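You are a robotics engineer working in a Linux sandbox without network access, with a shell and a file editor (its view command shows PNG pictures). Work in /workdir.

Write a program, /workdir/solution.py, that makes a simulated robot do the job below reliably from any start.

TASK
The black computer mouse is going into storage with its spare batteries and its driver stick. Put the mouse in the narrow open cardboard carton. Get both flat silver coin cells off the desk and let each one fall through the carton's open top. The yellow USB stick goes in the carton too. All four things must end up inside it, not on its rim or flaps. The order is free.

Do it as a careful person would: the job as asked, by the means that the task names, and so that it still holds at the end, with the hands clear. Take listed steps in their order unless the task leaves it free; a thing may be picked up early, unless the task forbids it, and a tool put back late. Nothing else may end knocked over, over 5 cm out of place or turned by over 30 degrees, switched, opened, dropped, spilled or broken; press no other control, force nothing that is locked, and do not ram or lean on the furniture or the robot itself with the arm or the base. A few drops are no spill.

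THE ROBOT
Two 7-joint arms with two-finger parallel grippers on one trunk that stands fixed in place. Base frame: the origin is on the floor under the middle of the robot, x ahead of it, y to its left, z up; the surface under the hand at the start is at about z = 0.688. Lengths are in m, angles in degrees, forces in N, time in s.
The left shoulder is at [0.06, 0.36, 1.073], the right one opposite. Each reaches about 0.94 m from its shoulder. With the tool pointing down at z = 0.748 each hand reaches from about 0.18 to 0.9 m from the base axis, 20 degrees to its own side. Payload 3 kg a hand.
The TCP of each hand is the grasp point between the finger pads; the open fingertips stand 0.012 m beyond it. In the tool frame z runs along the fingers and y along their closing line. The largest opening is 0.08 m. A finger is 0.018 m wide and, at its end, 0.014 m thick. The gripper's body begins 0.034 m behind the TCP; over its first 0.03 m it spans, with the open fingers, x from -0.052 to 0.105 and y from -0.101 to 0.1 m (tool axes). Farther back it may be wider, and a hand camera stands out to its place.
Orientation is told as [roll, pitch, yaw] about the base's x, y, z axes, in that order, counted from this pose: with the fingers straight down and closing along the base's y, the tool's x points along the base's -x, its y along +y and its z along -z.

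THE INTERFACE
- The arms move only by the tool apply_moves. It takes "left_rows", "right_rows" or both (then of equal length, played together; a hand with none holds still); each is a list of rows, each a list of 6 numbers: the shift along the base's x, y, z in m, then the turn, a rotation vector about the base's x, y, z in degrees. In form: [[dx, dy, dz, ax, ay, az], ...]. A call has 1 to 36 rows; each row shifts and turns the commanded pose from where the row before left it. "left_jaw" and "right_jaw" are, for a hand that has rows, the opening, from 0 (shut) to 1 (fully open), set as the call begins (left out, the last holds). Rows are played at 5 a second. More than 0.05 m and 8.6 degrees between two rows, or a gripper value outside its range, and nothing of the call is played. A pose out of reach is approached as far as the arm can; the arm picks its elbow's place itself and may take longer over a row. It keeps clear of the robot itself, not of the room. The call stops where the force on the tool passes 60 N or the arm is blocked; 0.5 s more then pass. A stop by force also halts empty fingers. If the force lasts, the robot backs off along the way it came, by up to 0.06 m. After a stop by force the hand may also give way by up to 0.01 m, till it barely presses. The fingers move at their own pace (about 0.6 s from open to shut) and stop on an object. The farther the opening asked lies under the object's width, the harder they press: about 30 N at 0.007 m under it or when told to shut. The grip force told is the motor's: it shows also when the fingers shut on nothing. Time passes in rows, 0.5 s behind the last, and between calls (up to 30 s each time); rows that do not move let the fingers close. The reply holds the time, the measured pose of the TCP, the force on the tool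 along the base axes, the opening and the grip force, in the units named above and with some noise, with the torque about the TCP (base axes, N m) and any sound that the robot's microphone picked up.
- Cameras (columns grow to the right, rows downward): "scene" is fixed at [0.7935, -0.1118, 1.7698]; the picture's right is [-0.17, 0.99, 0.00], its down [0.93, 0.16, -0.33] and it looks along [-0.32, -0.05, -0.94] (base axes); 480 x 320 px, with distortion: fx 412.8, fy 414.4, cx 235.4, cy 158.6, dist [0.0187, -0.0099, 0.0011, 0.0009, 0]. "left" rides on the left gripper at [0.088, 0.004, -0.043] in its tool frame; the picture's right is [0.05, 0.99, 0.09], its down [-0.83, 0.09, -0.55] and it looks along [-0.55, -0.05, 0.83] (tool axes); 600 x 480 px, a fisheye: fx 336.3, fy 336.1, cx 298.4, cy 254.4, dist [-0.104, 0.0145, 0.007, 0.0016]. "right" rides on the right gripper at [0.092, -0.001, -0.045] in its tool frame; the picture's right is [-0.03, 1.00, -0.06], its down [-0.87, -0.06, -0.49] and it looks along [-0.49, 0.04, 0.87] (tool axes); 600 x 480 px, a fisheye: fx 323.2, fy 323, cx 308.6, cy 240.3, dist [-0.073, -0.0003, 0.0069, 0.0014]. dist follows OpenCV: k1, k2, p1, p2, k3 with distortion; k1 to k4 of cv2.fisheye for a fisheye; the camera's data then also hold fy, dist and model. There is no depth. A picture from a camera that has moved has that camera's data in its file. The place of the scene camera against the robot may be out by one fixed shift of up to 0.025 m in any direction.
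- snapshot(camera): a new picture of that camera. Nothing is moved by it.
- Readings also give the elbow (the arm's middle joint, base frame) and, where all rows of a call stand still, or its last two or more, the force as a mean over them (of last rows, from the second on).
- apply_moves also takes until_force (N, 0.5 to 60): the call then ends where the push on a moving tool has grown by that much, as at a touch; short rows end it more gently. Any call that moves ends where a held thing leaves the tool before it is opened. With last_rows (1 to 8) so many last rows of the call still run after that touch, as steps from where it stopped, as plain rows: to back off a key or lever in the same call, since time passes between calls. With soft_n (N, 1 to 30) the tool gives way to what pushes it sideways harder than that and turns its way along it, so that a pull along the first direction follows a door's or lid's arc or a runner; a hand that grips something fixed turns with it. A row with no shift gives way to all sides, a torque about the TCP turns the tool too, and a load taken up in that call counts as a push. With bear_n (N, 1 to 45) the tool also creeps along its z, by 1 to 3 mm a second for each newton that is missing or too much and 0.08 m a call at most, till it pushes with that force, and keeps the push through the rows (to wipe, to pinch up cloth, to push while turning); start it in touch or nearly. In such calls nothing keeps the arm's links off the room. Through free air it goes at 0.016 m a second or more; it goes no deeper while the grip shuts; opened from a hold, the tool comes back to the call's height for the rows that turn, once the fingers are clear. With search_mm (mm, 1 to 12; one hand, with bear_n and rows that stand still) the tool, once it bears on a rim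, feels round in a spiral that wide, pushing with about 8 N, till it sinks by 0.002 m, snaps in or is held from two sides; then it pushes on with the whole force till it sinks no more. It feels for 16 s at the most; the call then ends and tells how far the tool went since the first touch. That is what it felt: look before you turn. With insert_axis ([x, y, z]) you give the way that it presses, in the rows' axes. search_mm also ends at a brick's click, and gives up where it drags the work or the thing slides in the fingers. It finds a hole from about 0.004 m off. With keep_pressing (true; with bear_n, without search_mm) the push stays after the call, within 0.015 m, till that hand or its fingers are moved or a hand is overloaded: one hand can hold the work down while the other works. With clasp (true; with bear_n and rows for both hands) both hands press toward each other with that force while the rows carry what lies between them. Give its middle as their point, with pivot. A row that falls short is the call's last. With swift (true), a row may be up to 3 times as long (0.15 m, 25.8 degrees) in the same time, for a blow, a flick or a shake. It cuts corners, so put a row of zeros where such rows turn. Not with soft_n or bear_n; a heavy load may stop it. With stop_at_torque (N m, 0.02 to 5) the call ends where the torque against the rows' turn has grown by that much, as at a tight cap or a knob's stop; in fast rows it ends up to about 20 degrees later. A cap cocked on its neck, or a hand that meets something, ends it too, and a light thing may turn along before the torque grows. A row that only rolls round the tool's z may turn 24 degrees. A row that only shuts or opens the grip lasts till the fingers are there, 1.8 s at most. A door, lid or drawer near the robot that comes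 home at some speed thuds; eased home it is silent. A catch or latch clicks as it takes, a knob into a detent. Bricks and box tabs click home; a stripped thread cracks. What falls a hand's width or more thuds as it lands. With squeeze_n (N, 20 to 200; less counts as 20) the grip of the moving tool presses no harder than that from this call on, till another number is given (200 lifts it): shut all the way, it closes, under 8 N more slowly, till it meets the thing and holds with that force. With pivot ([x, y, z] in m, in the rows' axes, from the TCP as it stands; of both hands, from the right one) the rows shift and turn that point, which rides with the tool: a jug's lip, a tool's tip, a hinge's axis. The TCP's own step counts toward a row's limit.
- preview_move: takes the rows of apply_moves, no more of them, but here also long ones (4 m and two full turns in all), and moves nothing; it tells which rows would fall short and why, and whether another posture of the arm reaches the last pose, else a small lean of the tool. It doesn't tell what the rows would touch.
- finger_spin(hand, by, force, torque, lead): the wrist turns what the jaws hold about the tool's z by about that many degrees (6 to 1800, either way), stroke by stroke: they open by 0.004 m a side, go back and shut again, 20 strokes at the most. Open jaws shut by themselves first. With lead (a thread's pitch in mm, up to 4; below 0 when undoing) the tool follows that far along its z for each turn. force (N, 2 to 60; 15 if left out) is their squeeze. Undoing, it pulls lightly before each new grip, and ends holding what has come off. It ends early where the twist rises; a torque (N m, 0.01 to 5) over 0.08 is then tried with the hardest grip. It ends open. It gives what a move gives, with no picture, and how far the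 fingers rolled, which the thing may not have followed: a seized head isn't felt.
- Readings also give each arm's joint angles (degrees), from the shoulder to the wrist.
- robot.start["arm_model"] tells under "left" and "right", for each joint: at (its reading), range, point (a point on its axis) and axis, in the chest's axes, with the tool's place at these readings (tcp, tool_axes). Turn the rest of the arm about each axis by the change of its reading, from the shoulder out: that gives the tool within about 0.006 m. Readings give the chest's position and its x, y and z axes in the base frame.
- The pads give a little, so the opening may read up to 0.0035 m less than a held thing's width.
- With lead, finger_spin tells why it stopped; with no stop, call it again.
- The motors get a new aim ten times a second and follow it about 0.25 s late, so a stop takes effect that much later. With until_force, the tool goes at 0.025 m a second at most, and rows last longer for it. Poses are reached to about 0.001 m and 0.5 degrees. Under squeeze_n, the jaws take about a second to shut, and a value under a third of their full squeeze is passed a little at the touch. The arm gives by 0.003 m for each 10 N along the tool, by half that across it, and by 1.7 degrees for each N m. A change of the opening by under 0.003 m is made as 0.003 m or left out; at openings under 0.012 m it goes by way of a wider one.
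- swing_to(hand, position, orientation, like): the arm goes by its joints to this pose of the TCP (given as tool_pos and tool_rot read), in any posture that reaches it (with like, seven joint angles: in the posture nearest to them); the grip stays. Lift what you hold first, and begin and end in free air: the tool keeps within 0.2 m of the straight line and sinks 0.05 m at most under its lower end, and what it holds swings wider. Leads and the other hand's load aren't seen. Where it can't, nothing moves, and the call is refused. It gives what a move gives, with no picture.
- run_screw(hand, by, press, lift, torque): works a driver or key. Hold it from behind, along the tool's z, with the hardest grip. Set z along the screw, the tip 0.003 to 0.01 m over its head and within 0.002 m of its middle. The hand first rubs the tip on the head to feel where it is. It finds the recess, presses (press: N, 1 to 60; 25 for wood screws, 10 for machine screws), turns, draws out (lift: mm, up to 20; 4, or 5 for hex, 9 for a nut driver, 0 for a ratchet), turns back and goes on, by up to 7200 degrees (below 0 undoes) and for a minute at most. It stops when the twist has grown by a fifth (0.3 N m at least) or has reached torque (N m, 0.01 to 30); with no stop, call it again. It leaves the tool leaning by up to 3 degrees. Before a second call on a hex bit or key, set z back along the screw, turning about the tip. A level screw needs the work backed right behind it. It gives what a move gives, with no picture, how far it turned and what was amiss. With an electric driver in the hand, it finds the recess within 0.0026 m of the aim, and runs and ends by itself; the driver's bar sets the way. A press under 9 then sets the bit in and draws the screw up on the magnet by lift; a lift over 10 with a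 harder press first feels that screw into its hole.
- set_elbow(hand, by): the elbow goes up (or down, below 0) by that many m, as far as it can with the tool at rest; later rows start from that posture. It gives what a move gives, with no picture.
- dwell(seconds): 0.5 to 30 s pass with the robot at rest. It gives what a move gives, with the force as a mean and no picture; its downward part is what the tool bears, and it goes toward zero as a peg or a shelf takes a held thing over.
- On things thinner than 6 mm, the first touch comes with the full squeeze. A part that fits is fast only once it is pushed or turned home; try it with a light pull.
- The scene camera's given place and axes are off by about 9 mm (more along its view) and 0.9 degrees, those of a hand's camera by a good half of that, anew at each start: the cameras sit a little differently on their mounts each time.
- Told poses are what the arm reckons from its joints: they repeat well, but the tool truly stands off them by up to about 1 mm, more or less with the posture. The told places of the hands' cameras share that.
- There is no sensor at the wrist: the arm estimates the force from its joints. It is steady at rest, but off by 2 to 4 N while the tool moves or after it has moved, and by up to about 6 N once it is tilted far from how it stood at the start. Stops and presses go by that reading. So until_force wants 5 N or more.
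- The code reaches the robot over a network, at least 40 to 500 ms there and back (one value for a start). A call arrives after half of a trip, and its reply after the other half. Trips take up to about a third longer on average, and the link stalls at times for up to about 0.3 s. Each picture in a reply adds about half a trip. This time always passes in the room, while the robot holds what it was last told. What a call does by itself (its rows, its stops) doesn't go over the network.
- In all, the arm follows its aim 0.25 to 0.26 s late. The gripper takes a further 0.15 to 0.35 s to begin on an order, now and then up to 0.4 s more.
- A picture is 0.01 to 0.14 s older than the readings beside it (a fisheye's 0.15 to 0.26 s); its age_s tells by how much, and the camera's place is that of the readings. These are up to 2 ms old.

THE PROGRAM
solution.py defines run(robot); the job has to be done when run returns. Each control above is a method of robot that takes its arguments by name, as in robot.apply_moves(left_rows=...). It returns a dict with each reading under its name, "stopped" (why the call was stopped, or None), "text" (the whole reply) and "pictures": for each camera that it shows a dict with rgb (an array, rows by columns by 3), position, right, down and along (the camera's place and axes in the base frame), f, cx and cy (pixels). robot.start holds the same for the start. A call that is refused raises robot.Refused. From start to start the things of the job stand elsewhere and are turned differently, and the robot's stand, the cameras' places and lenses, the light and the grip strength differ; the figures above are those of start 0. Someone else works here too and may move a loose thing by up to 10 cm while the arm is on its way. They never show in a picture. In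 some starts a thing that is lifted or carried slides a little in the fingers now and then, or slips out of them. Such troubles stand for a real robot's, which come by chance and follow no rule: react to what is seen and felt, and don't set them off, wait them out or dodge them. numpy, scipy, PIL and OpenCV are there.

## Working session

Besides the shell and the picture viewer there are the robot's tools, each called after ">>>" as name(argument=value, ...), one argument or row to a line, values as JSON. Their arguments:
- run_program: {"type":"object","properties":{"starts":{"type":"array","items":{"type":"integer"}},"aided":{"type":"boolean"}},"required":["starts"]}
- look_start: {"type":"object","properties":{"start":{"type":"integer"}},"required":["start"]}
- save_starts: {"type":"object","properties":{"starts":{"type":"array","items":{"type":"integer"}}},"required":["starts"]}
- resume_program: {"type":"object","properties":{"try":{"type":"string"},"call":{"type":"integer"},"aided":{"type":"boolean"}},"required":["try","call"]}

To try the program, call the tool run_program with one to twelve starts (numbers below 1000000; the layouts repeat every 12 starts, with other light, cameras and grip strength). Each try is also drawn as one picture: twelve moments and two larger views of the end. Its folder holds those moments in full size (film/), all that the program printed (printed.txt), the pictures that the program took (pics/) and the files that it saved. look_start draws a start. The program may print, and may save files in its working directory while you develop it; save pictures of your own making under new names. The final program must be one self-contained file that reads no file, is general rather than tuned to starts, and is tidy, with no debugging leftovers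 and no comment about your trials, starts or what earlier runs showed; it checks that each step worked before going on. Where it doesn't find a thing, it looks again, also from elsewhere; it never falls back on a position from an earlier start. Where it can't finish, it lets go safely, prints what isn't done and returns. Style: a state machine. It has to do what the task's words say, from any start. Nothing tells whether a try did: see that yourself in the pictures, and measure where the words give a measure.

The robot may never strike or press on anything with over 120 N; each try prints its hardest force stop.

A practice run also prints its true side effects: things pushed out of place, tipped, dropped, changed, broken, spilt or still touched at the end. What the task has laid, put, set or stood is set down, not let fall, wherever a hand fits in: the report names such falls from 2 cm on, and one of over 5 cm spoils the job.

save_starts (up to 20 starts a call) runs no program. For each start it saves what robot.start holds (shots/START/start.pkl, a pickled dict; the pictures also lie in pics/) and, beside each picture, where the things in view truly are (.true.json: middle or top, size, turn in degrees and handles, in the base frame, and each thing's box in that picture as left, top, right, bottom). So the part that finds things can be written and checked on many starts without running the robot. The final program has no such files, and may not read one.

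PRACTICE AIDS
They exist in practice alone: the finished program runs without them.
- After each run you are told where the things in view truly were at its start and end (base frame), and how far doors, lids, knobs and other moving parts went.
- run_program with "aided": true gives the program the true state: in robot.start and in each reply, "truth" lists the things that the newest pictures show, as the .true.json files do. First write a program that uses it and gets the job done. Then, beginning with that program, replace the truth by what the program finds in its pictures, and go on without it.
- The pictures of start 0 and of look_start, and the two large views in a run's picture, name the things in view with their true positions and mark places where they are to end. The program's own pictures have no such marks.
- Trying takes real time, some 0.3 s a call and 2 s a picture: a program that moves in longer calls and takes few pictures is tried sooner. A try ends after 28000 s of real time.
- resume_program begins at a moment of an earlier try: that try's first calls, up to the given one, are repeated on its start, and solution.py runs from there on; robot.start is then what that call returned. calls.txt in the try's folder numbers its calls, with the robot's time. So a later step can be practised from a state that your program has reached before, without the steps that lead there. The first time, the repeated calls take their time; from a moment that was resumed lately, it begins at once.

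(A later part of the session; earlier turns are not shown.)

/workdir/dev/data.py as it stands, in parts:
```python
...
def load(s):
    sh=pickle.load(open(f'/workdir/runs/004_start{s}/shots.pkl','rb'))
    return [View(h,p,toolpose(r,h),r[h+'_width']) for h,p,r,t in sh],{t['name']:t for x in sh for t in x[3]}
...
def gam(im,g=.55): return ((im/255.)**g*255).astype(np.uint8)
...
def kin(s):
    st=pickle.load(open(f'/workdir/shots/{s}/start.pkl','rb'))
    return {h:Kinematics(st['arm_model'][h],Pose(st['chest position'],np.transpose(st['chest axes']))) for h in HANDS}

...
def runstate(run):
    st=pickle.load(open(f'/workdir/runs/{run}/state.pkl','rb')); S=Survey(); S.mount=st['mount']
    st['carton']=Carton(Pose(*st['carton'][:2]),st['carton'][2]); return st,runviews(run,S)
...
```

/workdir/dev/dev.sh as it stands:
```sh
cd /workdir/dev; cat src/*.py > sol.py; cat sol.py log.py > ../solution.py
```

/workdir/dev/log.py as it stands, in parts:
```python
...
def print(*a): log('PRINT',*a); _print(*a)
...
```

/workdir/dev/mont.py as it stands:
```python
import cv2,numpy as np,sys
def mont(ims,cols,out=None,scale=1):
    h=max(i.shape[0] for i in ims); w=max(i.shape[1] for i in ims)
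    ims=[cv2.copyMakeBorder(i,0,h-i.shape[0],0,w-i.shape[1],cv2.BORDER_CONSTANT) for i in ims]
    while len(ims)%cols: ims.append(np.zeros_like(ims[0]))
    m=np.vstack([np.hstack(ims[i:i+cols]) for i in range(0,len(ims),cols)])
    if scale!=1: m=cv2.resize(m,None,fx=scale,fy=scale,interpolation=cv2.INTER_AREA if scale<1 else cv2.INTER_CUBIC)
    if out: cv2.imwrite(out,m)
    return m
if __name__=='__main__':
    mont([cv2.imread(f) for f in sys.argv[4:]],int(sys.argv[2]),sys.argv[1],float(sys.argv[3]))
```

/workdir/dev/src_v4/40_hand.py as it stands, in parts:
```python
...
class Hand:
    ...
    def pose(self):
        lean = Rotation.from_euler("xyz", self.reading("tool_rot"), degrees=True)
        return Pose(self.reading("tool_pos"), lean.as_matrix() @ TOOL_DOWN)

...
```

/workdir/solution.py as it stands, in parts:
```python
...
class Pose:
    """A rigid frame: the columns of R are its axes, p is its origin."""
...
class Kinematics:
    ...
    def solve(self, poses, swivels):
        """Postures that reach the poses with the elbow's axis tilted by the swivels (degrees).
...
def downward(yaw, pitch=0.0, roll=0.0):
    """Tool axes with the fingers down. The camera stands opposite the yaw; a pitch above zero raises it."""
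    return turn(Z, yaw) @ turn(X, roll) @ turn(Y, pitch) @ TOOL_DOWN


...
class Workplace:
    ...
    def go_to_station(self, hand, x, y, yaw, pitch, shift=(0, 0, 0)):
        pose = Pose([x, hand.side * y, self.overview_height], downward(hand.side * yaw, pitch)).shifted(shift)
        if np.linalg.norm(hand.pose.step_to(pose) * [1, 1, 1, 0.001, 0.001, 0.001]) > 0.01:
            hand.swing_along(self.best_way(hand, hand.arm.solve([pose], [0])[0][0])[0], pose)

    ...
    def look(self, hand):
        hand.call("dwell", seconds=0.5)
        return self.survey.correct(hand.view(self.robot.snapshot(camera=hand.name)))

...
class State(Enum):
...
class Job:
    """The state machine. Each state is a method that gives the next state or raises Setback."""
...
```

View /tmp/a.png

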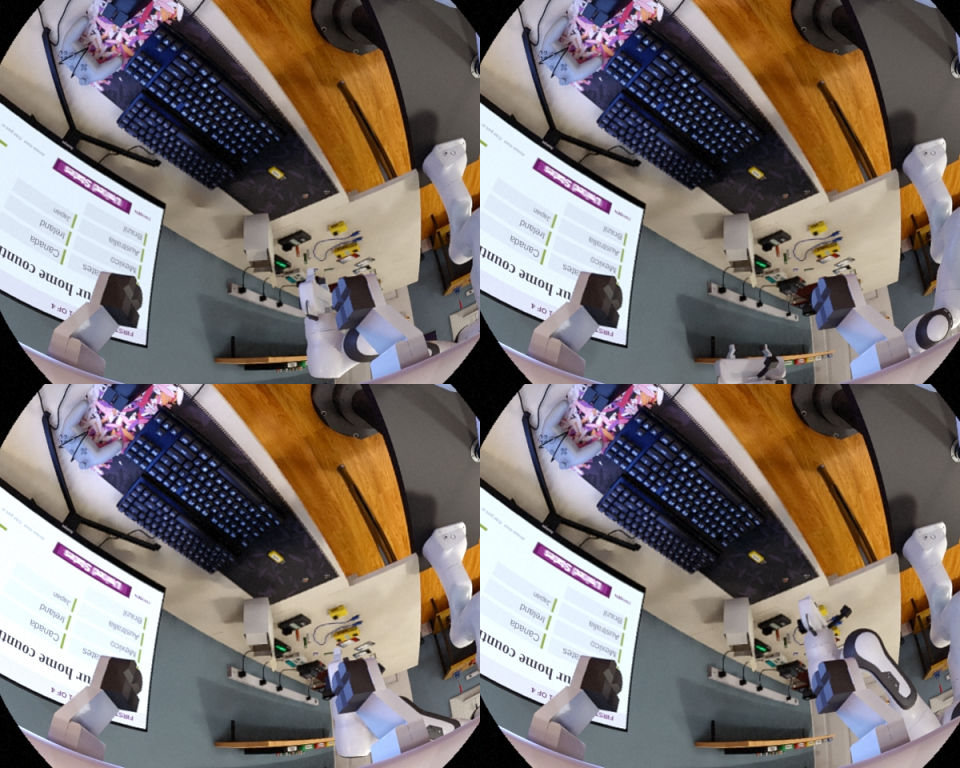

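```bash
cd /workdir/dev && python3 - <<'E'
from data import *
ims=[]
for run,k in (('019_start24',52),('019_start29',2),('020_start28',27),('020_start27',14)):
    st,V=runstate(run); ims.append(gam(V[k].rgb[:,:,::-1],.8)); print(V[k].pose.p,st['desk']+.42*st['carton'].scale)
mont(ims,2,'/tmp/a.png',.7)
for s in range(12):
    st=pickle.load(open(f'/workdir/shots/{s}/start.pkl','rb')); print(s,st['left_tool_pos'],st['right_tool_pos'][2],end='; ')
E
sed -n 95,200p src/10_camera.py
```

```text
[0.4629 0.5098 1.2428] 1.1137279735734273
[0.4294 0.4889 1.2657] 1.170342822094486
[0.6398 0.3988 1.2796] 1.2860456887447462
[0.5816 0.6764 1.2666] 1.2654552179770278
0 [0.597, 0.1908, 1.1951] 1.1549; 1 [0.6056, 0.1504, 1.1653] 1.2195; 2 [0.5619, 0.3907, 1.2443] 1.2738; 3 [0.4228, 0.4317, 1.2485] 1.3034; 4 [0.5592, 0.2435, 1.3206] 1.2414; 5 [0.5563, 0.1699, 1.1955] 1.2055; 6 [0.394, 0.4174, 1.2963] 1.3279; 7 [0.4805, 0.069, 1.2834] 1.2052; 8 [0.4596, 0.1579, 1.2822] 1.212; 9 [0.5048, 0.1309, 1.1772] 1.1139; 10 [0.5688, 0.2113, 1.1625] 1.1981; 11 [0.537, 0.1837, 1.2614] 1.3018;         found = sift.detect(grey, cv2.erode(seen.astype(np.uint8), np.ones((15, 15), np.uint8)))
        upright = [cv2.KeyPoint(x, y, size, 0, 0, octave) for (x, y), size, octave
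                   in sorted({(k.pt, k.size, k.octave) for k in found if k.size < 14})]
        if len(upright) < 10:
            return
        upright, descriptors = sift.compute(grey, upright)
        places = grid[0, 0] + cell * np.array([[k.pt[1] - 0.25, k.pt[0] - 0.25, 0] for k in upright])
        self.features = (unit(self.pose.into(places)), descriptors)


class Survey:
    """Matches features between views to find the cameras' mounting errors and a point cloud."""

    MOUNT_SIGMA = np.array([0.005] * 3 + [0.009] * 3)
    VIEW_SIGMA = np.array([0.0003] * 3 + [0.0005] * 3)

    def __init__(self):
        self.views, self.matches = [], []
        self.mount = {hand: np.zeros(6) for hand in HANDS}
        self.cloud = np.zeros((0, 3))

    def correct(self, view):
        view.set_pose(view.told.nudged(self.mount[view.hand]))
        return view

    def add(self, view, z):
        view.find_features(z)
        if view.features is None:
            return
        for i, other in enumerate(self.views):
            pairs = self._match(other, view)
            if len(pairs) >= 8:
                self.matches.append((i, len(self.views), pairs))
        self.views.append(view)

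    @staticmethod
    def _match(a, b):
        base = b.pose.p - a.pose.p
        if np.linalg.norm(base) < 0.02:
            return []
        da, db = (np.sqrt(v.features[1] / (v.features[1].sum(1, keepdims=True) + 1)) for v in (a, b))
        distance = np.sqrt(np.maximum(2 - 2 * da @ db.T, 0))
        i, j = np.arange(len(da)), distance.argmin(1)
        good = (distance[i, j] < 0.8 * np.partition(distance, 1, axis=1)[:, 1]) & (distance.argmin(0)[j] == i)
        ray_a, ray_b = a.features[0] @ a.pose.R.T, b.features[0][j] @ b.pose.R.T
        good &= np.abs((unit(np.cross(base, ray_a)) * ray_b).sum(1)) < 0.09
        return np.c_[i, j][good]

    def _tracks(self):
        """For each observation of a matched feature: its track, its view and its ray."""
        first = np.cumsum([0] + [len(v.features[0]) for v in self.views])
        links = np.vstack([pairs + [first[i], first[j]] for i, j, pairs in self.matches])
        graph = sparse.coo_matrix((np.ones(len(links)), links.T), shape=(first[-1],) * 2)
        track = connected_components(graph, directed=False)[1]
        view = np.repeat(np.arange(len(self.views)), np.diff(first))
        size = np.bincount(track)
        distinct = np.bincount(np.unique(np.c_[track, view], axis=0)[:, 0])
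        keep = ((size > 1) & (size == distinct))[track]
        rays = np.vstack([v.features[0] for v in self.views])
        return np.unique(track[keep], return_inverse=True)[1], view[keep], rays[keep]

    def adjust(self):
        """Robust bundle adjustment of both mounts and of a small error for each view."""
        if not self.matches:
            return
        track, view, local = self._tracks()
        count, n = len(self.views), len(track)
        owner = np.eye(2)[[HANDS.index(v.hand) for v in self.views]]
        spread = np.kron(np.c_[owner, np.eye(count)], np.eye(6))
        prior = 1 / np.r_[np.tile(self.MOUNT_SIGMA, 2), np.tile(self.VIEW_SIGMA, count)] ** 2
        state = np.r_[self.mount["left"], self.mount["right"], np.zeros(6 * count)]
        gather = sparse.csr_matrix((np.ones(n), (track, np.arange(n))))
        weight = np.ones(n)
        for tolerance in (12, 8, 5, 3, 2, 1.2, 0.8, 0.8, 0.8):
            poses = [v.told.nudged(e) for v, e in zip(self.views, (spread @ state).reshape(-1, 6))]
            R, p = np.array([q.R for q in poses])[view], np.array([q.p for q in poses])[view]
            ray = np.einsum("nij,nj->ni", R, local)
            across = np.eye(3) - ray[:, :, None] * ray[:, None, :]
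            for _ in range(2):
                block = across * weight[:, None, None]
                inverse = np.linalg.inv((gather @ block.reshape(n, 9)).reshape(-1, 3, 3) + 1e-9 * np.eye(3))
                points = np.einsum("nij,nj->ni", inverse, gather @ np.einsum("nij,nj->ni", block, p))
                depth = ((points[track] - p) * ray).sum(1)
                miss = np.einsum("nij,nj->ni", across, points[track] - p)
                pixels_per_m = 330 / np.clip(depth, 0.08, 3)
                error = np.where((depth > 0.08) & (depth < 3), np.linalg.norm(miss, axis=1) * pixels_per_m, 100)
                used, weight = weight, pixels_per_m ** 2 / (1 + (error / tolerance) ** 2) ** 2
            root = np.sqrt(used)[:, None, None]
            spin = np.cross(ray[:, :, None], R, axis=1) * depth[:, None, None]
            by_view = sparse.bsr_matrix((np.concatenate([-across @ R, spin], 2) * root, view, np.arange(n + 1)),
                                        shape=(3 * n, 6 * count))
            by_point = sparse.bsr_matrix((across * root, track, np.arange(n + 1)))
            mixed = by_point.T @ by_view
            inverse = sparse.bsr_matrix((inverse, np.arange(len(points)), np.arange(len(points) + 1)))
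            reduced = (by_view.T @ by_view).toarray() - (mixed.T @ inverse @ mixed).toarray()
            slope = spread.T @ (by_view.T @ (miss * root[:, 0]).ravel()) + prior * state
            state -= np.linalg.solve(spread.T @ reduced @ spread + np.diag(prior), slope)
        self.mount = {"left": state[:6], "right": state[6:12]}
        for v, e in zip(self.views, (spread @ state).reshape(-1, 6)):
            v.set_pose(v.told.nudged(e))
        seen = gather @ np.ones(n)
        parallax = 1 - np.linalg.norm(gather @ ray, axis=1) / seen
        self.cloud = points[(seen >= 3) & (gather @ (error > 1.0) == 0) & (parallax > 0.004)]
```

View /tmp/a.png

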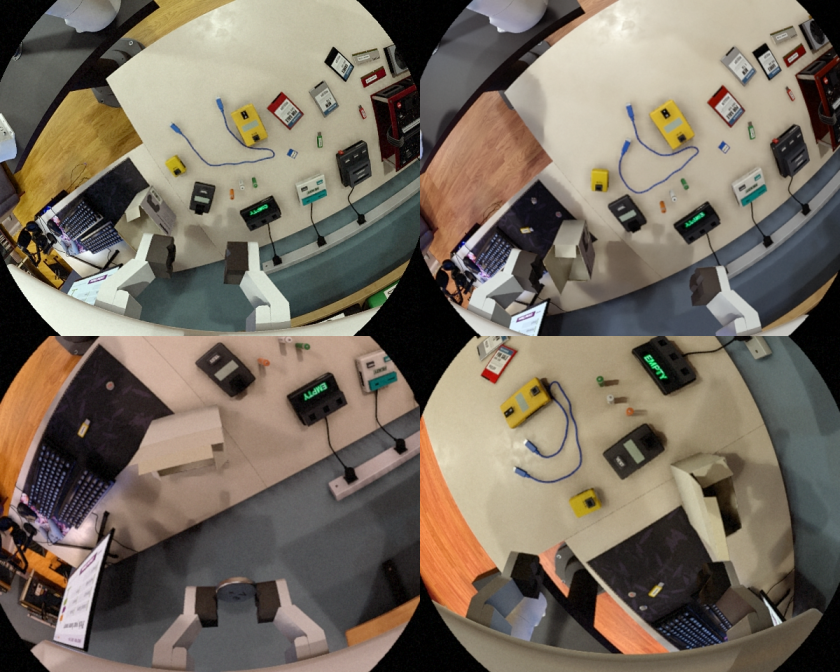

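```bash
cd /workdir/dev && python3 - <<'E'
from data import *
K=kin(0)['left']
for z in (1.14,1.31):
  for x,y,dz,yaw,pitch in ((.45,.42,.2,5,-35),(.5,.15,.25,30,-30),(.42,.3,.3,15,-25)):
    q,s=K.solve([Pose([x,y,z+dz],downward(yaw,pitch))],[0]); print(z,np.round(q[0]),np.round(s))
E
cd /workdir && sh dev/dev.sh && cat >> solution.py <<'E'

def do_choose(job):
    p=job.place; h=p.hands[0]
    for x,y,dz,yaw,pitch in ((.45,.42,.2,5,-35),(.5,.15,.25,30,-30),(.42,.3,.3,15,-25)):
        p.go_to_station(h,x,y,yaw,pitch,dz*Z); p.look(h)
    return State.END
Job.do_choose=do_choose
Job.collect_leads=lambda *a:None
E
```

```text
1.14 [-10. -47.   0. 133.   3.  59.  -6.] [41.]
1.14 [ 37. -17.   0.  96. -27.  88.  65.] [54.]
1.14 [ 17. -36.   0. 105. -13.  90.  29.] [63.]
1.31 [-10. -33.   0.  96.   3.  82.  -5.] [66.]
1.31 [ 41.  22.  -0.  13. -36. 127.  44.] [-1.]
1.31 [ 20.   2.  -0.  26. -18. 129.  21.] [-1.]
```

```bash
cd /workdir && sed -i 's/((.45,.42,.2,5,-35),(.5,.15,.25,30,-30),(.42,.3,.3,15,-25))/((.45,.45,.14,0,-35),(.45,.16,.2,30,-35),(.38,.32,.27,15,-30))/' solution.py && cd dev && python3 - <<'E'
from data import *
K=kin(0)['left']
for z in (1.14,1.32):
  for x,y,dz,yaw,pitch in ((.45,.45,.14,0,-35),(.45,.16,.2,30,-35),(.38,.32,.27,15,-30)):
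    q,s=K.solve([Pose([x,y,z+dz],downward(yaw,pitch))],[0]); print(z,np.round(q[0]),np.round(s))
E
```

```text
1.14 [-16. -47.   0. 142.  12.  53. -21.] [32.]
1.14 [ 41. -28.   0. 115. -33.  82.  73.] [46.]
1.14 [ 16. -49.   0. 119. -15.  84.  29.] [50.]
1.32 [-18. -37.   0. 107.  10.  76. -17.] [62.]
1.32 [ 44. -12.   0.  72. -35. 106.  60.] [59.]
1.32 [ 19. -24.   0.  68. -17. 110.  24.] [62.]
```

>>> run_program(
  starts=[36,37,38,39,40,41,42,43,44,45,46,47],
  aided=true,
)

```text
start 36: the program ran to its end; ended at 84 s after 38 calls; force stops 0; side effects: none; picture: runs/021_start36/film.png
truly, at the start (base frame, m): mouse middle [0.517, -0.541, 0.709], turned -86.0 degrees; open game pad carton middle [0.673, 0.11, 0.787], turned 178.0 degrees; old coin cell middle [0.497, 0.098, 0.692], turned 3.0 degrees; coin cell middle [0.57, 0.117, 0.692], turned 112.0 degrees; usb stick middle [0.577, -0.03, 0.695], turned -53.0 degrees; parts tray middle [0.953, 0.471, 1.133], turned -94.0 degrees; monitor screen middle [0.824, -0.46, 0.923], turned to -0.0 degrees (shut -4.0, open 16.0); processor middle [0.956, 0.502, 1.123], turned -98.0 degrees
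truly, at the end (base frame, m): mouse middle [0.517, -0.541, 0.709], turned -86.0 degrees; open game pad carton middle [0.673, 0.11, 0.787], turned 178.0 degrees; old coin cell middle [0.497, 0.098, 0.692], turned 3.0 degrees; coin cell middle [0.57, 0.117, 0.692], turned 112.0 degrees; usb stick middle [0.577, -0.03, 0.695], turned -53.0 degrees; microphone gain knob middle [0.442, -0.658, 0.902], turned to 0.0 degrees (shut 0.0, open 240.0); microphone middle [0.441, -0.654, 0.859], turned to -0.1 degrees (shut -20.0, open 30.0); microphone light button middle [0.409, -0.688, 0.856], slid to -0.0 (shut 0.0, open 0.002); microphone mute button middle [0.411, -0.703, 0.859], slid to -0.0 (shut 0.0, open 0.002)
truly, parts that move: monitor screen turns from -4 (shut) to 16 (open) degrees: -0 at the start, -0 to -0 on the way, -0 at the end; microphone gain knob turns from 0 (shut) to 240 (open) degrees: 0 at the start, 0 to 0 on the way, 0 at the end; microphone turns from -20 (shut) to 30 (open) degrees: -0.1 at the start, -0.1 to -0.1 on the way, -0.1 at the end; microphone light button slides from 0 (shut) to 2 (open) mm: -0 at the start, -0 to -0 on the way, -0 at the end; microphone mute button slides from 0 (shut) to 2 (open) mm: -0 at the start, -0 to -0 on the way, -0 at the end; monitor power button slides from 0 (shut) to 1 (open) mm: -0 at the start, -0 to -0 on the way, -0 at the end
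Not done: 1 USB stick is not in the carton.
Not done: 2 coin cell is not in the carton.
Not done: 1 mouse is not in the carton.

start 37: the program ran to its end; ended at 82 s after 37 calls; force stops 0; side effects: none; picture: runs/021_start37/film.png
truly, at the start (base frame, m): mouse middle [0.485, -0.579, 0.747], turned -89.0 degrees; open game pad carton middle [0.602, 0.093, 0.829], turned 165.0 degrees; old coin cell middle [0.504, 0.111, 0.729], turned 103.0 degrees; coin cell middle [0.485, -0.042, 0.729], turned -95.0 degrees; usb stick middle [0.578, -0.049, 0.732], turned -61.0 degrees; monitor screen middle [0.811, -0.508, 0.971], turned to -0.0 degrees (shut -4.0, open 16.0); front keyboard f six key middle [0.588, -0.3, 0.754], slid to -0.0 (shut 0.0, open 0.003); front keyboard f seven key middle [0.588, -0.318, 0.754], slid to -0.0 (shut 0.0, open 0.003); front keyboard eight key middle [0.569, -0.309, 0.754], slid to -0.0 (shut 0.0, open 0.003); front keyboard seven key middle [0.569, -0.291, 0.754], slid to -0.0 (shut 0.0, open 0.003); front keyboard f five key middle [0.587, -0.281, 0.754], slid to -0.0 (shut 0.0, open 0.003); front keyboard nine key middle [0.57, -0.328, 0.754], slid to -0.0 (shut 0.0, open 0.003); front keyboard f eight key middle [0.588, -0.337, 0.754], slid to -0.0 (shut 0.0, open 0.003); front keyboard six key middle [0.569, -0.272, 0.754], slid to -0.0 (shut 0.0, open 0.003); front keyboard u key middle [0.551, -0.3, 0.754], slid to -0.0 (shut 0.0, open 0.003); front keyboard i key middle [0.551, -0.319, 0.754], slid to -0.0 (shut 0.0, open 0.003)
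truly, at the end (base frame, m): mouse middle [0.485, -0.579, 0.747], turned -89.0 degrees; open game pad carton middle [0.602, 0.093, 0.829], turned 165.0 degrees; old coin cell middle [0.504, 0.111, 0.729], turned 103.0 degrees; coin cell middle [0.485, -0.042, 0.729], turned -95.0 degrees; usb stick middle [0.578, -0.049, 0.732], turned -61.0 degrees; microphone gain knob middle [0.401, -0.699, 0.95], turned to 0.0 degrees (shut 0.0, open 240.0); microphone middle [0.401, -0.694, 0.905], turned to -0.1 degrees (shut -20.0, open 30.0); microphone light button middle [0.365, -0.729, 0.901], slid to -0.0 (shut 0.0, open 0.002); front keyboard menu key middle [0.496, -0.396, 0.754], slid to -0.0 (shut 0.0, open 0.003); front keyboard right control key middle [0.497, -0.419, 0.754], slid to -0.0 (shut 0.0, open 0.003); front keyboard function key middle [0.496, -0.373, 0.754], slid to -0.0 (shut 0.0, open 0.003); front keyboard left arrow key middle [0.497, -0.445, 0.754], slid to -0.0 (shut 0.0, open 0.003); front keyboard right alt key middle [0.496, -0.35, 0.754], slid to -0.0 (shut 0.0, open 0.003); front keyboard right shift key middle [0.515, -0.405, 0.754], slid to -0.0 (shut 0.0, open 0.003); front keyboard slash key middle [0.515, -0.37, 0.753], slid to -0.0 (shut 0.0, open 0.003); front keyboard down arrow key middle [0.497, -0.463, 0.754], slid to -0.0 (shut 0.0, open 0.003)
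truly, parts that move: monitor screen turns from -4 (shut) to 16 (open) degrees: -0 at the start, -0 to -0 on the way, -0 at the end; front keyboard f six key slides from 0 (shut) to 3 (open) mm: -0 at the start, -0 to -0 on the way, -0 at the end; front keyboard f seven key slides from 0 (shut) to 3 (open) mm: -0 at the start, -0 to -0 on the way, -0 at the end; front keyboard eight key slides from 0 (shut) to 3 (open) mm: -0 at the start, -0 to -0 on the way, -0 at the end; front keyboard seven key slides from 0 (shut) to 3 (open) mm: -0 at the start, -0 to -0 on the way, -0 at the end; front keyboard f five key slides from 0 (shut) to 3 (open) mm: -0 at the start, -0 to -0 on the way, -0 at the end; front keyboard nine key slides from 0 (shut) to 3 (open) mm: -0 at the start, -0 to -0 on the way, -0 at the end; front keyboard f eight key slides from 0 (shut) to 3 (open) mm: -0 at the start, -0 to -0 on the way, -0 at the end
Not done: 1 USB stick is not in the carton.
Not done: 2 coin cell is not in the carton.
Not done: 1 mouse is not in the carton.

start 38: the program ran to its end; ended at 86 s after 38 calls; force stops 0; side effects: none; picture: runs/021_start38/film.png
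truly, at the start (base frame, m): mouse middle [0.676, -0.359, 0.818], turned -78.0 degrees; open game pad carton middle [0.798, 0.316, 0.908], turned 127.0 degrees; old coin cell middle [0.704, 0.246, 0.799], turned -166.0 degrees; coin cell middle [0.561, 0.3, 0.799], turned -136.0 degrees; usb stick middle [0.661, 0.241, 0.802], turned -157.0 degrees
truly, at the end (base frame, m): mouse middle [0.676, -0.359, 0.818], turned -78.0 degrees; open game pad carton middle [0.798, 0.316, 0.908], turned 127.0 degrees; old coin cell middle [0.704, 0.246, 0.799], turned -166.0 degrees; coin cell middle [0.561, 0.3, 0.799], turned -136.0 degrees; usb stick middle [0.661, 0.241, 0.802], turned -157.0 degrees; microphone gain knob middle [0.611, -0.505, 1.041], turned to 0.0 degrees (shut 0.0, open 240.0); microphone middle [0.61, -0.5, 0.991], turned to -0.0 degrees (shut -20.0, open 30.0); microphone light button middle [0.579, -0.546, 0.988], slid to -0.0 (shut 0.0, open 0.002); microphone mute button middle [0.584, -0.562, 0.991], slid to -0.0 (shut 0.0, open 0.002)
truly, parts that move: microphone gain knob turns from 0 (shut) to 240 (open) degrees: 0 at the start, 0 to 0 on the way, 0 at the end; microphone turns from -20 (shut) to 30 (open) degrees: -0 at the start, -0 to -0 on the way, -0 at the end; microphone light button slides from 0 (shut) to 2 (open) mm: -0 at the start, -0 to -0 on the way, -0 at the end; microphone mute button slides from 0 (shut) to 2 (open) mm: -0 at the start, -0 to -0 on the way, -0 at the end
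Not done: 1 USB stick is not in the carton.
Not done: 2 coin cell is not in the carton.
Not done: 1 mouse is not in the carton.

start 39: the program ran to its end; ended at 71 s after 38 calls; force stops 0; side effects: none; picture: runs/021_start39/film.png
truly, at the start (base frame, m): mouse middle [0.519, -0.33, 0.805], turned -77.0 degrees; open game pad carton middle [0.69, 0.49, 0.892], turned 87.0 degrees; old coin cell middle [0.423, 0.28, 0.786], turned -80.0 degrees; coin cell middle [0.427, 0.21, 0.786], turned 10.0 degrees; usb stick middle [0.493, 0.266, 0.788], turned 123.0 degrees
truly, at the end (base frame, m): mouse middle [0.519, -0.33, 0.805], turned -77.0 degrees; open game pad carton middle [0.69, 0.49, 0.892], turned 87.0 degrees; old coin cell middle [0.423, 0.28, 0.786], turned -80.0 degrees; coin cell middle [0.427, 0.21, 0.786], turned 10.0 degrees; usb stick middle [0.493, 0.266, 0.788], turned 123.0 degrees; microphone gain knob middle [0.455, -0.475, 1.024], turned to 0.0 degrees (shut 0.0, open 240.0); microphone middle [0.454, -0.47, 0.975], turned to -0.0 degrees (shut -20.0, open 30.0); microphone light button middle [0.424, -0.514, 0.972], slid to -0.0 (shut 0.0, open 0.002); microphone mute button middle [0.429, -0.53, 0.975], slid to -0.0 (shut 0.0, open 0.002)
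truly, parts that move: microphone gain knob turns from 0 (shut) to 240 (open) degrees: 0 at the start, 0 to 0 on the way, 0 at the end; microphone turns from -20 (shut) to 30 (open) degrees: -0 at the start, -0 to -0 on the way, -0 at the end; microphone mute button slides from 0 (shut) to 2 (open) mm: -0 at the start, -0 to -0 on the way, -0 at the end; microphone arm upper link turns from -5 (shut) to 70 (open) degrees: 0 at the start, 0 to 0 on the way, 0 at the end; microphone light button slides from 0 (shut) to 2 (open) mm: -0 at the start, -0 to -0 on the way, -0 at the end; monitor screen turns from -4 (shut) to 16 (open) degrees: -0.1 at the start, -0.1 to -0.1 on the way, -0.1 at the end
Not done: 1 USB stick is not in the carton.
Not done: 2 coin cell is not in the carton.
Not done: 1 mouse is not in the carton.

start 40: the program ran to its end; ended at 69 s after 37 calls; force stops 0; side effects: none; picture: runs/021_start40/film.png
truly, at the start (base frame, m): mouse middle [0.564, -0.567, 0.816], turned -82.0 degrees; open game pad carton middle [0.779, 0.244, 0.906], turned 67.0 degrees; old coin cell middle [0.567, 0.17, 0.796], turned -98.0 degrees; coin cell middle [0.502, 0.194, 0.796], turned 144.0 degrees; usb stick middle [0.589, 0.028, 0.799], turned -171.0 degrees; front keyboard c key middle [0.548, -0.192, 0.823], slid to -0.0 (shut 0.0, open 0.004); front keyboard x key middle [0.545, -0.172, 0.823], slid to -0.0 (shut 0.0, open 0.004); front keyboard left alt key middle [0.523, -0.162, 0.823], slid to -0.0 (shut 0.0, open 0.004); front keyboard v key middle [0.55, -0.212, 0.823], slid to -0.0 (shut 0.0, open 0.004); front keyboard d key middle [0.567, -0.179, 0.823], slid to -0.0 (shut 0.0, open 0.004); front keyboard f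 key middle [0.569, -0.199, 0.823], slid to -0.0 (shut 0.0, open 0.004); front keyboard z key middle [0.542, -0.151, 0.823], slid to -0.0 (shut 0.0, open 0.004); front keyboard space key middle [0.533, -0.238, 0.824], slid to -0.0 (shut 0.0, open 0.004); front keyboard s key middle [0.564, -0.159, 0.823], slid to -0.0 (shut 0.0, open 0.004); front keyboard b key middle [0.553, -0.233, 0.823], slid to -0.0 (shut 0.0, open 0.004); front keyboard g key middle [0.572, -0.22, 0.823], slid to -0.0 (shut 0.0, open 0.004)
truly, at the end (base frame, m): mouse middle [0.564, -0.567, 0.816], turned -82.0 degrees; open game pad carton middle [0.779, 0.244, 0.906], turned 67.0 degrees; old coin cell middle [0.567, 0.17, 0.796], turned -98.0 degrees; coin cell middle [0.502, 0.194, 0.796], turned 144.0 degrees; usb stick middle [0.589, 0.028, 0.799], turned -171.0 degrees; microphone gain knob middle [0.488, -0.711, 1.04], turned to 0.0 degrees (shut 0.0, open 240.0); microphone middle [0.487, -0.705, 0.99], turned to -0.0 degrees (shut -20.0, open 30.0); microphone light button middle [0.453, -0.749, 0.987], slid to -0.0 (shut 0.0, open 0.002)
truly, parts that move: front keyboard c key slides from 0 (shut) to 4 (open) mm: -0 at the start, -0 to -0 on the way, -0 at the end; front keyboard x key slides from 0 (shut) to 4 (open) mm: -0 at the start, -0 to -0 on the way, -0 at the end; front keyboard left alt key slides from 0 (shut) to 4 (open) mm: -0 at the start, -0 to -0 on the way, -0 at the end; front keyboard v key slides from 0 (shut) to 4 (open) mm: -0 at the start, -0 to -0 on the way, -0 at the end; front keyboard d key slides from 0 (shut) to 4 (open) mm: -0 at the start, -0 to -0 on the way, -0 at the end; front keyboard f key slides from 0 (shut) to 4 (open) mm: -0 at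 the start, -0 to -0 on the way, -0 at the end; front keyboard z key slides from 0 (shut) to 4 (open) mm: -0 at the start, -0 to -0 on the way, -0 at the end; front keyboard space key slides from 0 (shut) to 4 (open) mm: -0 at the start, -0 to -0 on the way, -0 at the end
Not done: 1 USB stick is not in the carton.
Not done: 2 coin cell is not in the carton.
Not done: 1 mouse is not in the carton.

start 41: the program ran to its end; ended at 72 s after 37 calls; force stops 0; side effects: none; picture: runs/021_start41/film.png
truly, at the start (base frame, m): mouse middle [0.666, -0.562, 0.746], turned -76.0 degrees; open game pad carton middle [0.733, 0.125, 0.828], turned 156.0 degrees; old coin cell middle [0.628, 0.127, 0.728], turned 20.0 degrees; coin cell middle [0.553, 0.082, 0.728], turned -100.0 degrees; usb stick middle [0.627, -0.025, 0.73], turned 166.0 degrees
truly, at the end (base frame, m): mouse middle [0.666, -0.562, 0.746], turned -76.0 degrees; open game pad carton middle [0.733, 0.125, 0.828], turned 156.0 degrees; old coin cell middle [0.628, 0.127, 0.728], turned 20.0 degrees; coin cell middle [0.553, 0.082, 0.728], turned -100.0 degrees; usb stick middle [0.627, -0.025, 0.73], turned 166.0 degrees; microphone gain knob middle [0.611, -0.698, 0.949], turned to 0.0 degrees (shut 0.0, open 240.0)
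truly, parts that move: microphone gain knob turns from 0 (shut) to 240 (open) degrees: 0 at the start, 0 to 0 on the way, 0 at the end; microphone turns from -20 (shut) to 30 (open) degrees: -0 at the start, -0 to -0 on the way, -0 at the end; microphone light button slides from 0 (shut) to 2 (open) mm: -0 at the start, -0 to -0 on the way, -0 at the end; microphone mute button slides from 0 (shut) to 2 (open) mm: -0 at the start, -0 to -0 on the way, -0 at the end
Not done: 1 USB stick is not in the carton.
Not done: 2 coin cell is not in the carton.
Not done: 1 mouse is not in the carton.

start 42: the program ran to its end; ended at 74 s after 38 calls; force stops 0; side effects: none; picture: runs/021_start42/film.png
truly, at the start (base frame, m): mouse middle [0.419, -0.37, 0.819], turned -88.0 degrees; open game pad carton middle [0.685, 0.287, 0.909], turned 54.0 degrees; old coin cell middle [0.382, 0.272, 0.799], turned 135.0 degrees; coin cell middle [0.383, 0.384, 0.799], turned -149.0 degrees; usb stick middle [0.487, 0.213, 0.802], turned 99.0 degrees; monitor screen middle [0.776, -0.282, 1.067], turned to -0.1 degrees (shut -4.0, open 16.0); rear keyboard space key middle [0.564, -0.022, 0.827], slid to -0.0 (shut 0.0, open 0.004); rear keyboard b key middle [0.585, -0.018, 0.826], slid to -0.0 (shut 0.0, open 0.004); rear keyboard n key middle [0.586, -0.039, 0.826], slid to -0.0 (shut 0.0, open 0.004); rear keyboard v key middle [0.583, 0.002, 0.826], slid to -0.0 (shut 0.0, open 0.004); rear keyboard m key middle [0.588, -0.059, 0.826], slid to -0.0 (shut 0.0, open 0.004); rear keyboard h key middle [0.606, -0.027, 0.826], slid to -0.0 (shut 0.0, open 0.004); front keyboard f four key middle [0.504, -0.023, 0.827], slid to -0.0 (shut 0.0, open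 0.004); rear keyboard g key middle [0.604, -0.007, 0.826], slid to -0.0 (shut 0.0, open 0.004); rear keyboard c key middle [0.582, 0.023, 0.826], slid to -0.0 (shut 0.0, open 0.004); front keyboard f five key middle [0.507, -0.053, 0.827], slid to -0.0 (shut 0.0, open 0.004)
truly, at the end (base frame, m): mouse middle [0.419, -0.37, 0.819], turned -88.0 degrees; open game pad carton middle [0.685, 0.287, 0.909], turned 54.0 degrees; old coin cell middle [0.382, 0.272, 0.799], turned 135.0 degrees; coin cell middle [0.383, 0.384, 0.799], turned -149.0 degrees; usb stick middle [0.487, 0.213, 0.802], turned 99.0 degrees; microphone gain knob middle [0.343, -0.531, 1.043], turned to 0.0 degrees (shut 0.0, open 240.0); microphone middle [0.342, -0.526, 0.994], turned to -0.0 degrees (shut -20.0, open 30.0); microphone light button middle [0.306, -0.568, 0.99], slid to -0.0 (shut 0.0, open 0.002); microphone mute button middle [0.31, -0.585, 0.993], slid to -0.0 (shut 0.0, open 0.002); monitor screen middle [0.776, -0.282, 1.067], turned to -0.1 degrees (shut -4.0, open 16.0)
truly, parts that move: monitor screen turns from -4 (shut) to 16 (open) degrees: -0.1 at the start, -0.1 to -0.1 on the way, -0.1 at the end; rear keyboard space key slides from 0 (shut) to 4 (open) mm: -0 at the start, -0 to -0 on the way, -0 at the end; rear keyboard b key slides from 0 (shut) to 4 (open) mm: -0 at the start, -0 to -0 on the way, -0 at the end; rear keyboard n key slides from 0 (shut) to 4 (open) mm: -0 at the start, -0 to -0 on the way, -0 at the end; rear keyboard v key slides from 0 (shut) to 4 (open) mm: -0 at the start, -0 to -0 on the way, -0 at the end; rear keyboard m key slides from 0 (shut) to 4 (open) mm: -0 at the start, -0 to -0 on the way, -0 at the end; rear keyboard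 h key slides from 0 (shut) to 4 (open) mm: -0 at the start, -0 to -0 on the way, -0 at the end; front keyboard f four key slides from 0 (shut) to 4 (open) mm: -0 at the start, -0 to -0 on the way, -0 at the end
Not done: 1 USB stick is not in the carton.
Not done: 2 coin cell is not in the carton.
Not done: 1 mouse is not in the carton.

start 43: the program ran to its end; ended at 74 s after 37 calls; force stops 0; side effects: none; picture: runs/021_start43/film.png
truly, at the start (base frame, m): mouse middle [0.599, -0.653, 0.797], turned -82.0 degrees; open game pad carton middle [0.867, -0.008, 0.883], turned -14.0 degrees; old coin cell middle [0.608, 0.098, 0.778], turned -44.0 degrees; coin cell middle [0.632, -0.012, 0.778], turned 10.0 degrees; usb stick middle [0.646, -0.072, 0.781], turned 2.0 degrees
truly, at the end (base frame, m): mouse middle [0.599, -0.653, 0.797], turned -82.0 degrees; open game pad carton middle [0.867, -0.008, 0.883], turned -14.0 degrees; old coin cell middle [0.608, 0.098, 0.778], turned -44.0 degrees; coin cell middle [0.632, -0.012, 0.778], turned 10.0 degrees; usb stick middle [0.646, -0.072, 0.781], turned 2.0 degrees
truly, parts that move: microphone gain knob turns from 0 (shut) to 240 (open) degrees: 0 at the start, 0 to 0 on the way, 0 at the end; microphone turns from -20 (shut) to 30 (open) degrees: -0.1 at the start, -0.1 to -0.1 on the way, -0.1 at the end; front keyboard left control key slides from 0 (shut) to 4 (open) mm: -0 at the start, -0 to -0 on the way, -0 at the end; front keyboard system key slides from 0 (shut) to 4 (open) mm: -0 at the start, -0 to -0 on the way, -0 at the end; front keyboard left shift key slides from 0 (shut) to 4 (open) mm: -0 at the start, -0 to -0 on the way, -0 at the end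; front keyboard left alt key slides from 0 (shut) to 4 (open) mm: -0 at the start, -0 to -0 on the way, -0 at the end
Not done: 1 USB stick is not in the carton.
Not done: 2 coin cell is not in the carton.
Not done: 1 mouse is not in the carton.

start 44: the program ran to its end; ended at 79 s after 37 calls; force stops 0; side effects: none; picture: runs/021_start44/film.png
truly, at the start (base frame, m): mouse middle [0.515, -0.578, 0.779], turned -87.0 degrees; open game pad carton middle [0.55, 0.141, 0.866], turned 65.0 degrees; old coin cell middle [0.679, 0.056, 0.76], turned -157.0 degrees; coin cell middle [0.699, 0.026, 0.76], turned -179.0 degrees; usb stick middle [0.601, -0.018, 0.763], turned 159.0 degrees; monitor screen middle [0.859, -0.494, 1.017], turned to -0.1 degrees (shut -4.0, open 16.0)
truly, at the end (base frame, m): mouse middle [0.515, -0.578, 0.779], turned -87.0 degrees; open game pad carton middle [0.55, 0.141, 0.866], turned 65.0 degrees; old coin cell middle [0.679, 0.056, 0.76], turned -157.0 degrees; coin cell middle [0.699, 0.026, 0.76], turned -179.0 degrees; usb stick middle [0.601, -0.018, 0.763], turned 159.0 degrees; microphone gain knob middle [0.43, -0.707, 0.994], turned to 0.0 degrees (shut 0.0, open 240.0); microphone middle [0.43, -0.702, 0.946], turned to -0.1 degrees (shut -20.0, open 30.0)
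truly, parts that move: monitor screen turns from -4 (shut) to 16 (open) degrees: -0.1 at the start, -0.1 to -0.1 on the way, -0.1 at the end; microphone gain knob turns from 0 (shut) to 240 (open) degrees: 0 at the start, 0 to 0 on the way, 0 at the end; microphone turns from -20 (shut) to 30 (open) degrees: -0.1 at the start, -0.1 to -0.1 on the way, -0.1 at the end
Not done: 1 USB stick is not in the carton.
Not done: 2 coin cell is not in the carton.
Not done: 1 mouse is not in the carton.

start 45: the program ran to its end; ended at 70 s after 37 calls; force stops 0; side effects: none; picture: runs/021_start45/film.png
truly, at the start (base frame, m): mouse middle [0.532, -0.479, 0.719], turned -81.0 degrees; open game pad carton middle [0.75, 0.102, 0.796], turned -119.0 degrees; old coin cell middle [0.499, 0.188, 0.702], turned 110.0 degrees; coin cell middle [0.501, -0.031, 0.702], turned 166.0 degrees; usb stick middle [0.567, 0.038, 0.704], turned 124.0 degrees; monitor screen middle [0.831, -0.372, 0.933], turned to -0.0 degrees (shut -4.0, open 16.0); microphone gain knob middle [0.468, -0.602, 0.912], turned to 0.0 degrees (shut 0.0, open 240.0); front keyboard right bracket key middle [0.573, -0.295, 0.725], slid to -0.0 (shut 0.0, open 0.003); front keyboard equal key middle [0.589, -0.283, 0.726], slid to -0.0 (shut 0.0, open 0.003); front keyboard backspace key middle [0.593, -0.309, 0.726], slid to -0.0 (shut 0.0, open 0.003); front keyboard left bracket key middle [0.57, -0.277, 0.725], slid to -0.0 (shut 0.0, open 0.003); front keyboard backslash key middle [0.576, -0.316, 0.725], slid to -0.0 (shut 0.0, open 0.003); front keyboard f ten key middle [0.606, -0.281, 0.726], slid to -0.0 (shut 0.0, open 0.003); front keyboard f eleven key middle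 [0.609, -0.298, 0.726], slid to -0.0 (shut 0.0, open 0.003); front keyboard minus key middle [0.586, -0.266, 0.726], slid to -0.0 (shut 0.0, open 0.003); front keyboard enter key middle [0.557, -0.312, 0.725], slid to -0.0 (shut 0.0, open 0.003)
truly, at the end (base frame, m): mouse middle [0.532, -0.479, 0.719], turned -81.0 degrees; open game pad carton middle [0.75, 0.102, 0.796], turned -119.0 degrees; old coin cell middle [0.499, 0.188, 0.702], turned 110.0 degrees; coin cell middle [0.501, -0.031, 0.702], turned 166.0 degrees; usb stick middle [0.567, 0.038, 0.704], turned 124.0 degrees; microphone gain knob middle [0.468, -0.602, 0.912], turned to 0.0 degrees (shut 0.0, open 240.0); microphone middle [0.467, -0.598, 0.869], turned to -0.1 degrees (shut -20.0, open 30.0); microphone light button middle [0.438, -0.635, 0.866], slid to -0.0 (shut 0.0, open 0.002); microphone mute button middle [0.441, -0.65, 0.869], slid to -0.0 (shut 0.0, open 0.002); front keyboard right arrow key middle [0.532, -0.385, 0.725], slid to -0.0 (shut 0.0, open 0.003); front keyboard down arrow key middle [0.53, -0.368, 0.725], slid to -0.0 (shut 0.0, open 0.003); front keyboard left arrow key middle [0.527, -0.35, 0.725], slid to -0.0 (shut 0.0, open 0.003); front keyboard right control key middle [0.524, -0.326, 0.725], slid to -0.0 (shut 0.0, open 0.003); front keyboard up arrow key middle [0.547, -0.365, 0.725], slid to -0.0 (shut 0.0, open 0.003); front keyboard menu key middle [0.52, -0.304, 0.725], slid to -0.0 (shut 0.0, open 0.003); front keyboard right shift key middle [0.539, -0.311, 0.725], slid to -0.0 (shut 0.0, open 0.003)
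truly, parts that move: monitor screen turns from -4 (shut) to 16 (open) degrees: -0 at the start, -0 to -0 on the way, -0 at the end; microphone gain knob turns from 0 (shut) to 240 (open) degrees: 0 at the start, 0 to 0 on the way, 0 at the end; front keyboard right bracket key slides from 0 (shut) to 3 (open) mm: -0 at the start, -0 to -0 on the way, -0 at the end; front keyboard equal key slides from 0 (shut) to 3 (open) mm: -0 at the start, -0 to -0 on the way, -0 at the end; front keyboard backspace key slides from 0 (shut) to 3 (open) mm: -0 at the start, -0 to -0 on the way, -0 at the end; front keyboard left bracket key slides from 0 (shut) to 3 (open) mm: -0 at the start, -0 to -0 on the way, -0 at the end; front keyboard backslash key slides from 0 (shut) to 3 (open) mm: -0 at the start, -0 to -0 on the way, -0 at the end; front keyboard f ten key slides from 0 (shut) to 3 (open) mm: -0 at the start, -0 to -0 on the way, -0 at the end
Not done: 1 USB stick is not in the carton.
Not done: 2 coin cell is not in the carton.
Not done: 1 mouse is not in the carton.

start 46: the program ran to its end; ended at 67 s after 37 calls; force stops 0; side effects: none; picture: runs/021_start46/film.png
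truly, at the start (base frame, m): mouse middle [0.606, -0.463, 0.739], turned -78.0 degrees; open game pad carton middle [0.662, 0.202, 0.819], turned 155.0 degrees; old coin cell middle [0.632, 0.025, 0.721], turned 66.0 degrees; coin cell middle [0.528, 0.224, 0.721], turned -125.0 degrees; usb stick middle [0.61, 0.082, 0.724], turned -34.0 degrees; monitor screen middle [0.91, -0.337, 0.96], turned to -0.0 degrees (shut -4.0, open 16.0); microphone gain knob middle [0.546, -0.594, 0.938], turned to 0.0 degrees (shut 0.0, open 240.0); microphone middle [0.545, -0.589, 0.894], turned to -0.0 degrees (shut -20.0, open 30.0)
truly, at the end (base frame, m): mouse middle [0.606, -0.463, 0.739], turned -78.0 degrees; open game pad carton middle [0.662, 0.202, 0.819], turned 155.0 degrees; old coin cell middle [0.632, 0.025, 0.721], turned 66.0 degrees; coin cell middle [0.528, 0.224, 0.721], turned -125.0 degrees; usb stick middle [0.61, 0.082, 0.724], turned -34.0 degrees; microphone gain knob middle [0.546, -0.594, 0.938], turned to 0.0 degrees (shut 0.0, open 240.0); microphone middle [0.545, -0.589, 0.894], turned to -0.0 degrees (shut -20.0, open 30.0); microphone light button middle [0.517, -0.629, 0.891], slid to -0.0 (shut 0.0, open 0.002); microphone mute button middle [0.521, -0.644, 0.893], slid to -0.0 (shut 0.0, open 0.002)
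truly, parts that move: monitor screen turns from -4 (shut) to 16 (open) degrees: -0 at the start, -0 to -0 on the way, -0 at the end; microphone gain knob turns from 0 (shut) to 240 (open) degrees: 0 at the start, 0 to 0 on the way, 0 at the end; microphone turns from -20 (shut) to 30 (open) degrees: -0 at the start, -0 to -0 on the way, -0 at the end; microphone light button slides from 0 (shut) to 2 (open) mm: -0 at the start, -0 to -0 on the way, -0 at the end; microphone mute button slides from 0 (shut) to 2 (open) mm: -0 at the start, -0 to -0 on the way, -0 at the end
Not done: 1 USB stick is not in the carton.
Not done: 2 coin cell is not in the carton.
Not done: 1 mouse is not in the carton.

start 47: the program ran to its end; ended at 75 s after 38 calls; force stops 0; side effects: none; picture: runs/021_start47/film.png
truly, at the start (base frame, m): mouse middle [0.582, -0.618, 0.79], turned -88.0 degrees; open game pad carton middle [0.889, -0.015, 0.876], turned -5.0 degrees; old coin cell middle [0.638, 0.108, 0.771], turned 68.0 degrees; coin cell middle [0.782, 0.118, 0.771], turned -62.0 degrees; usb stick middle [0.68, -0.037, 0.774], turned -52.0 degrees
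truly, at the end (base frame, m): mouse middle [0.582, -0.618, 0.79], turned -88.0 degrees; open game pad carton middle [0.889, -0.015, 0.876], turned -5.0 degrees; old coin cell middle [0.638, 0.108, 0.771], turned 68.0 degrees; coin cell middle [0.782, 0.118, 0.771], turned -62.0 degrees; usb stick middle [0.68, -0.037, 0.774], turned -52.0 degrees
truly, parts that move: microphone gain knob turns from 0 (shut) to 240 (open) degrees: 0 at the start, 0 to 0 on the way, 0 at the end
Not done: 1 USB stick is not in the carton.
Not done: 2 coin cell is not in the carton.
Not done: 1 mouse is not in the carton.
```

```bash
cd /workdir/dev; python3 - <<'E'
from data import *
ims=[]
for run in ('021_start36','021_start39'):
    st,V=runstate(run); ims+=[gam(V[k].rgb[::-1,::-1,::-1],.8) for k in (10,11,12)]
mont(ims,3,'/tmp/a.png',.6)
E
```

```text
(no output)
```

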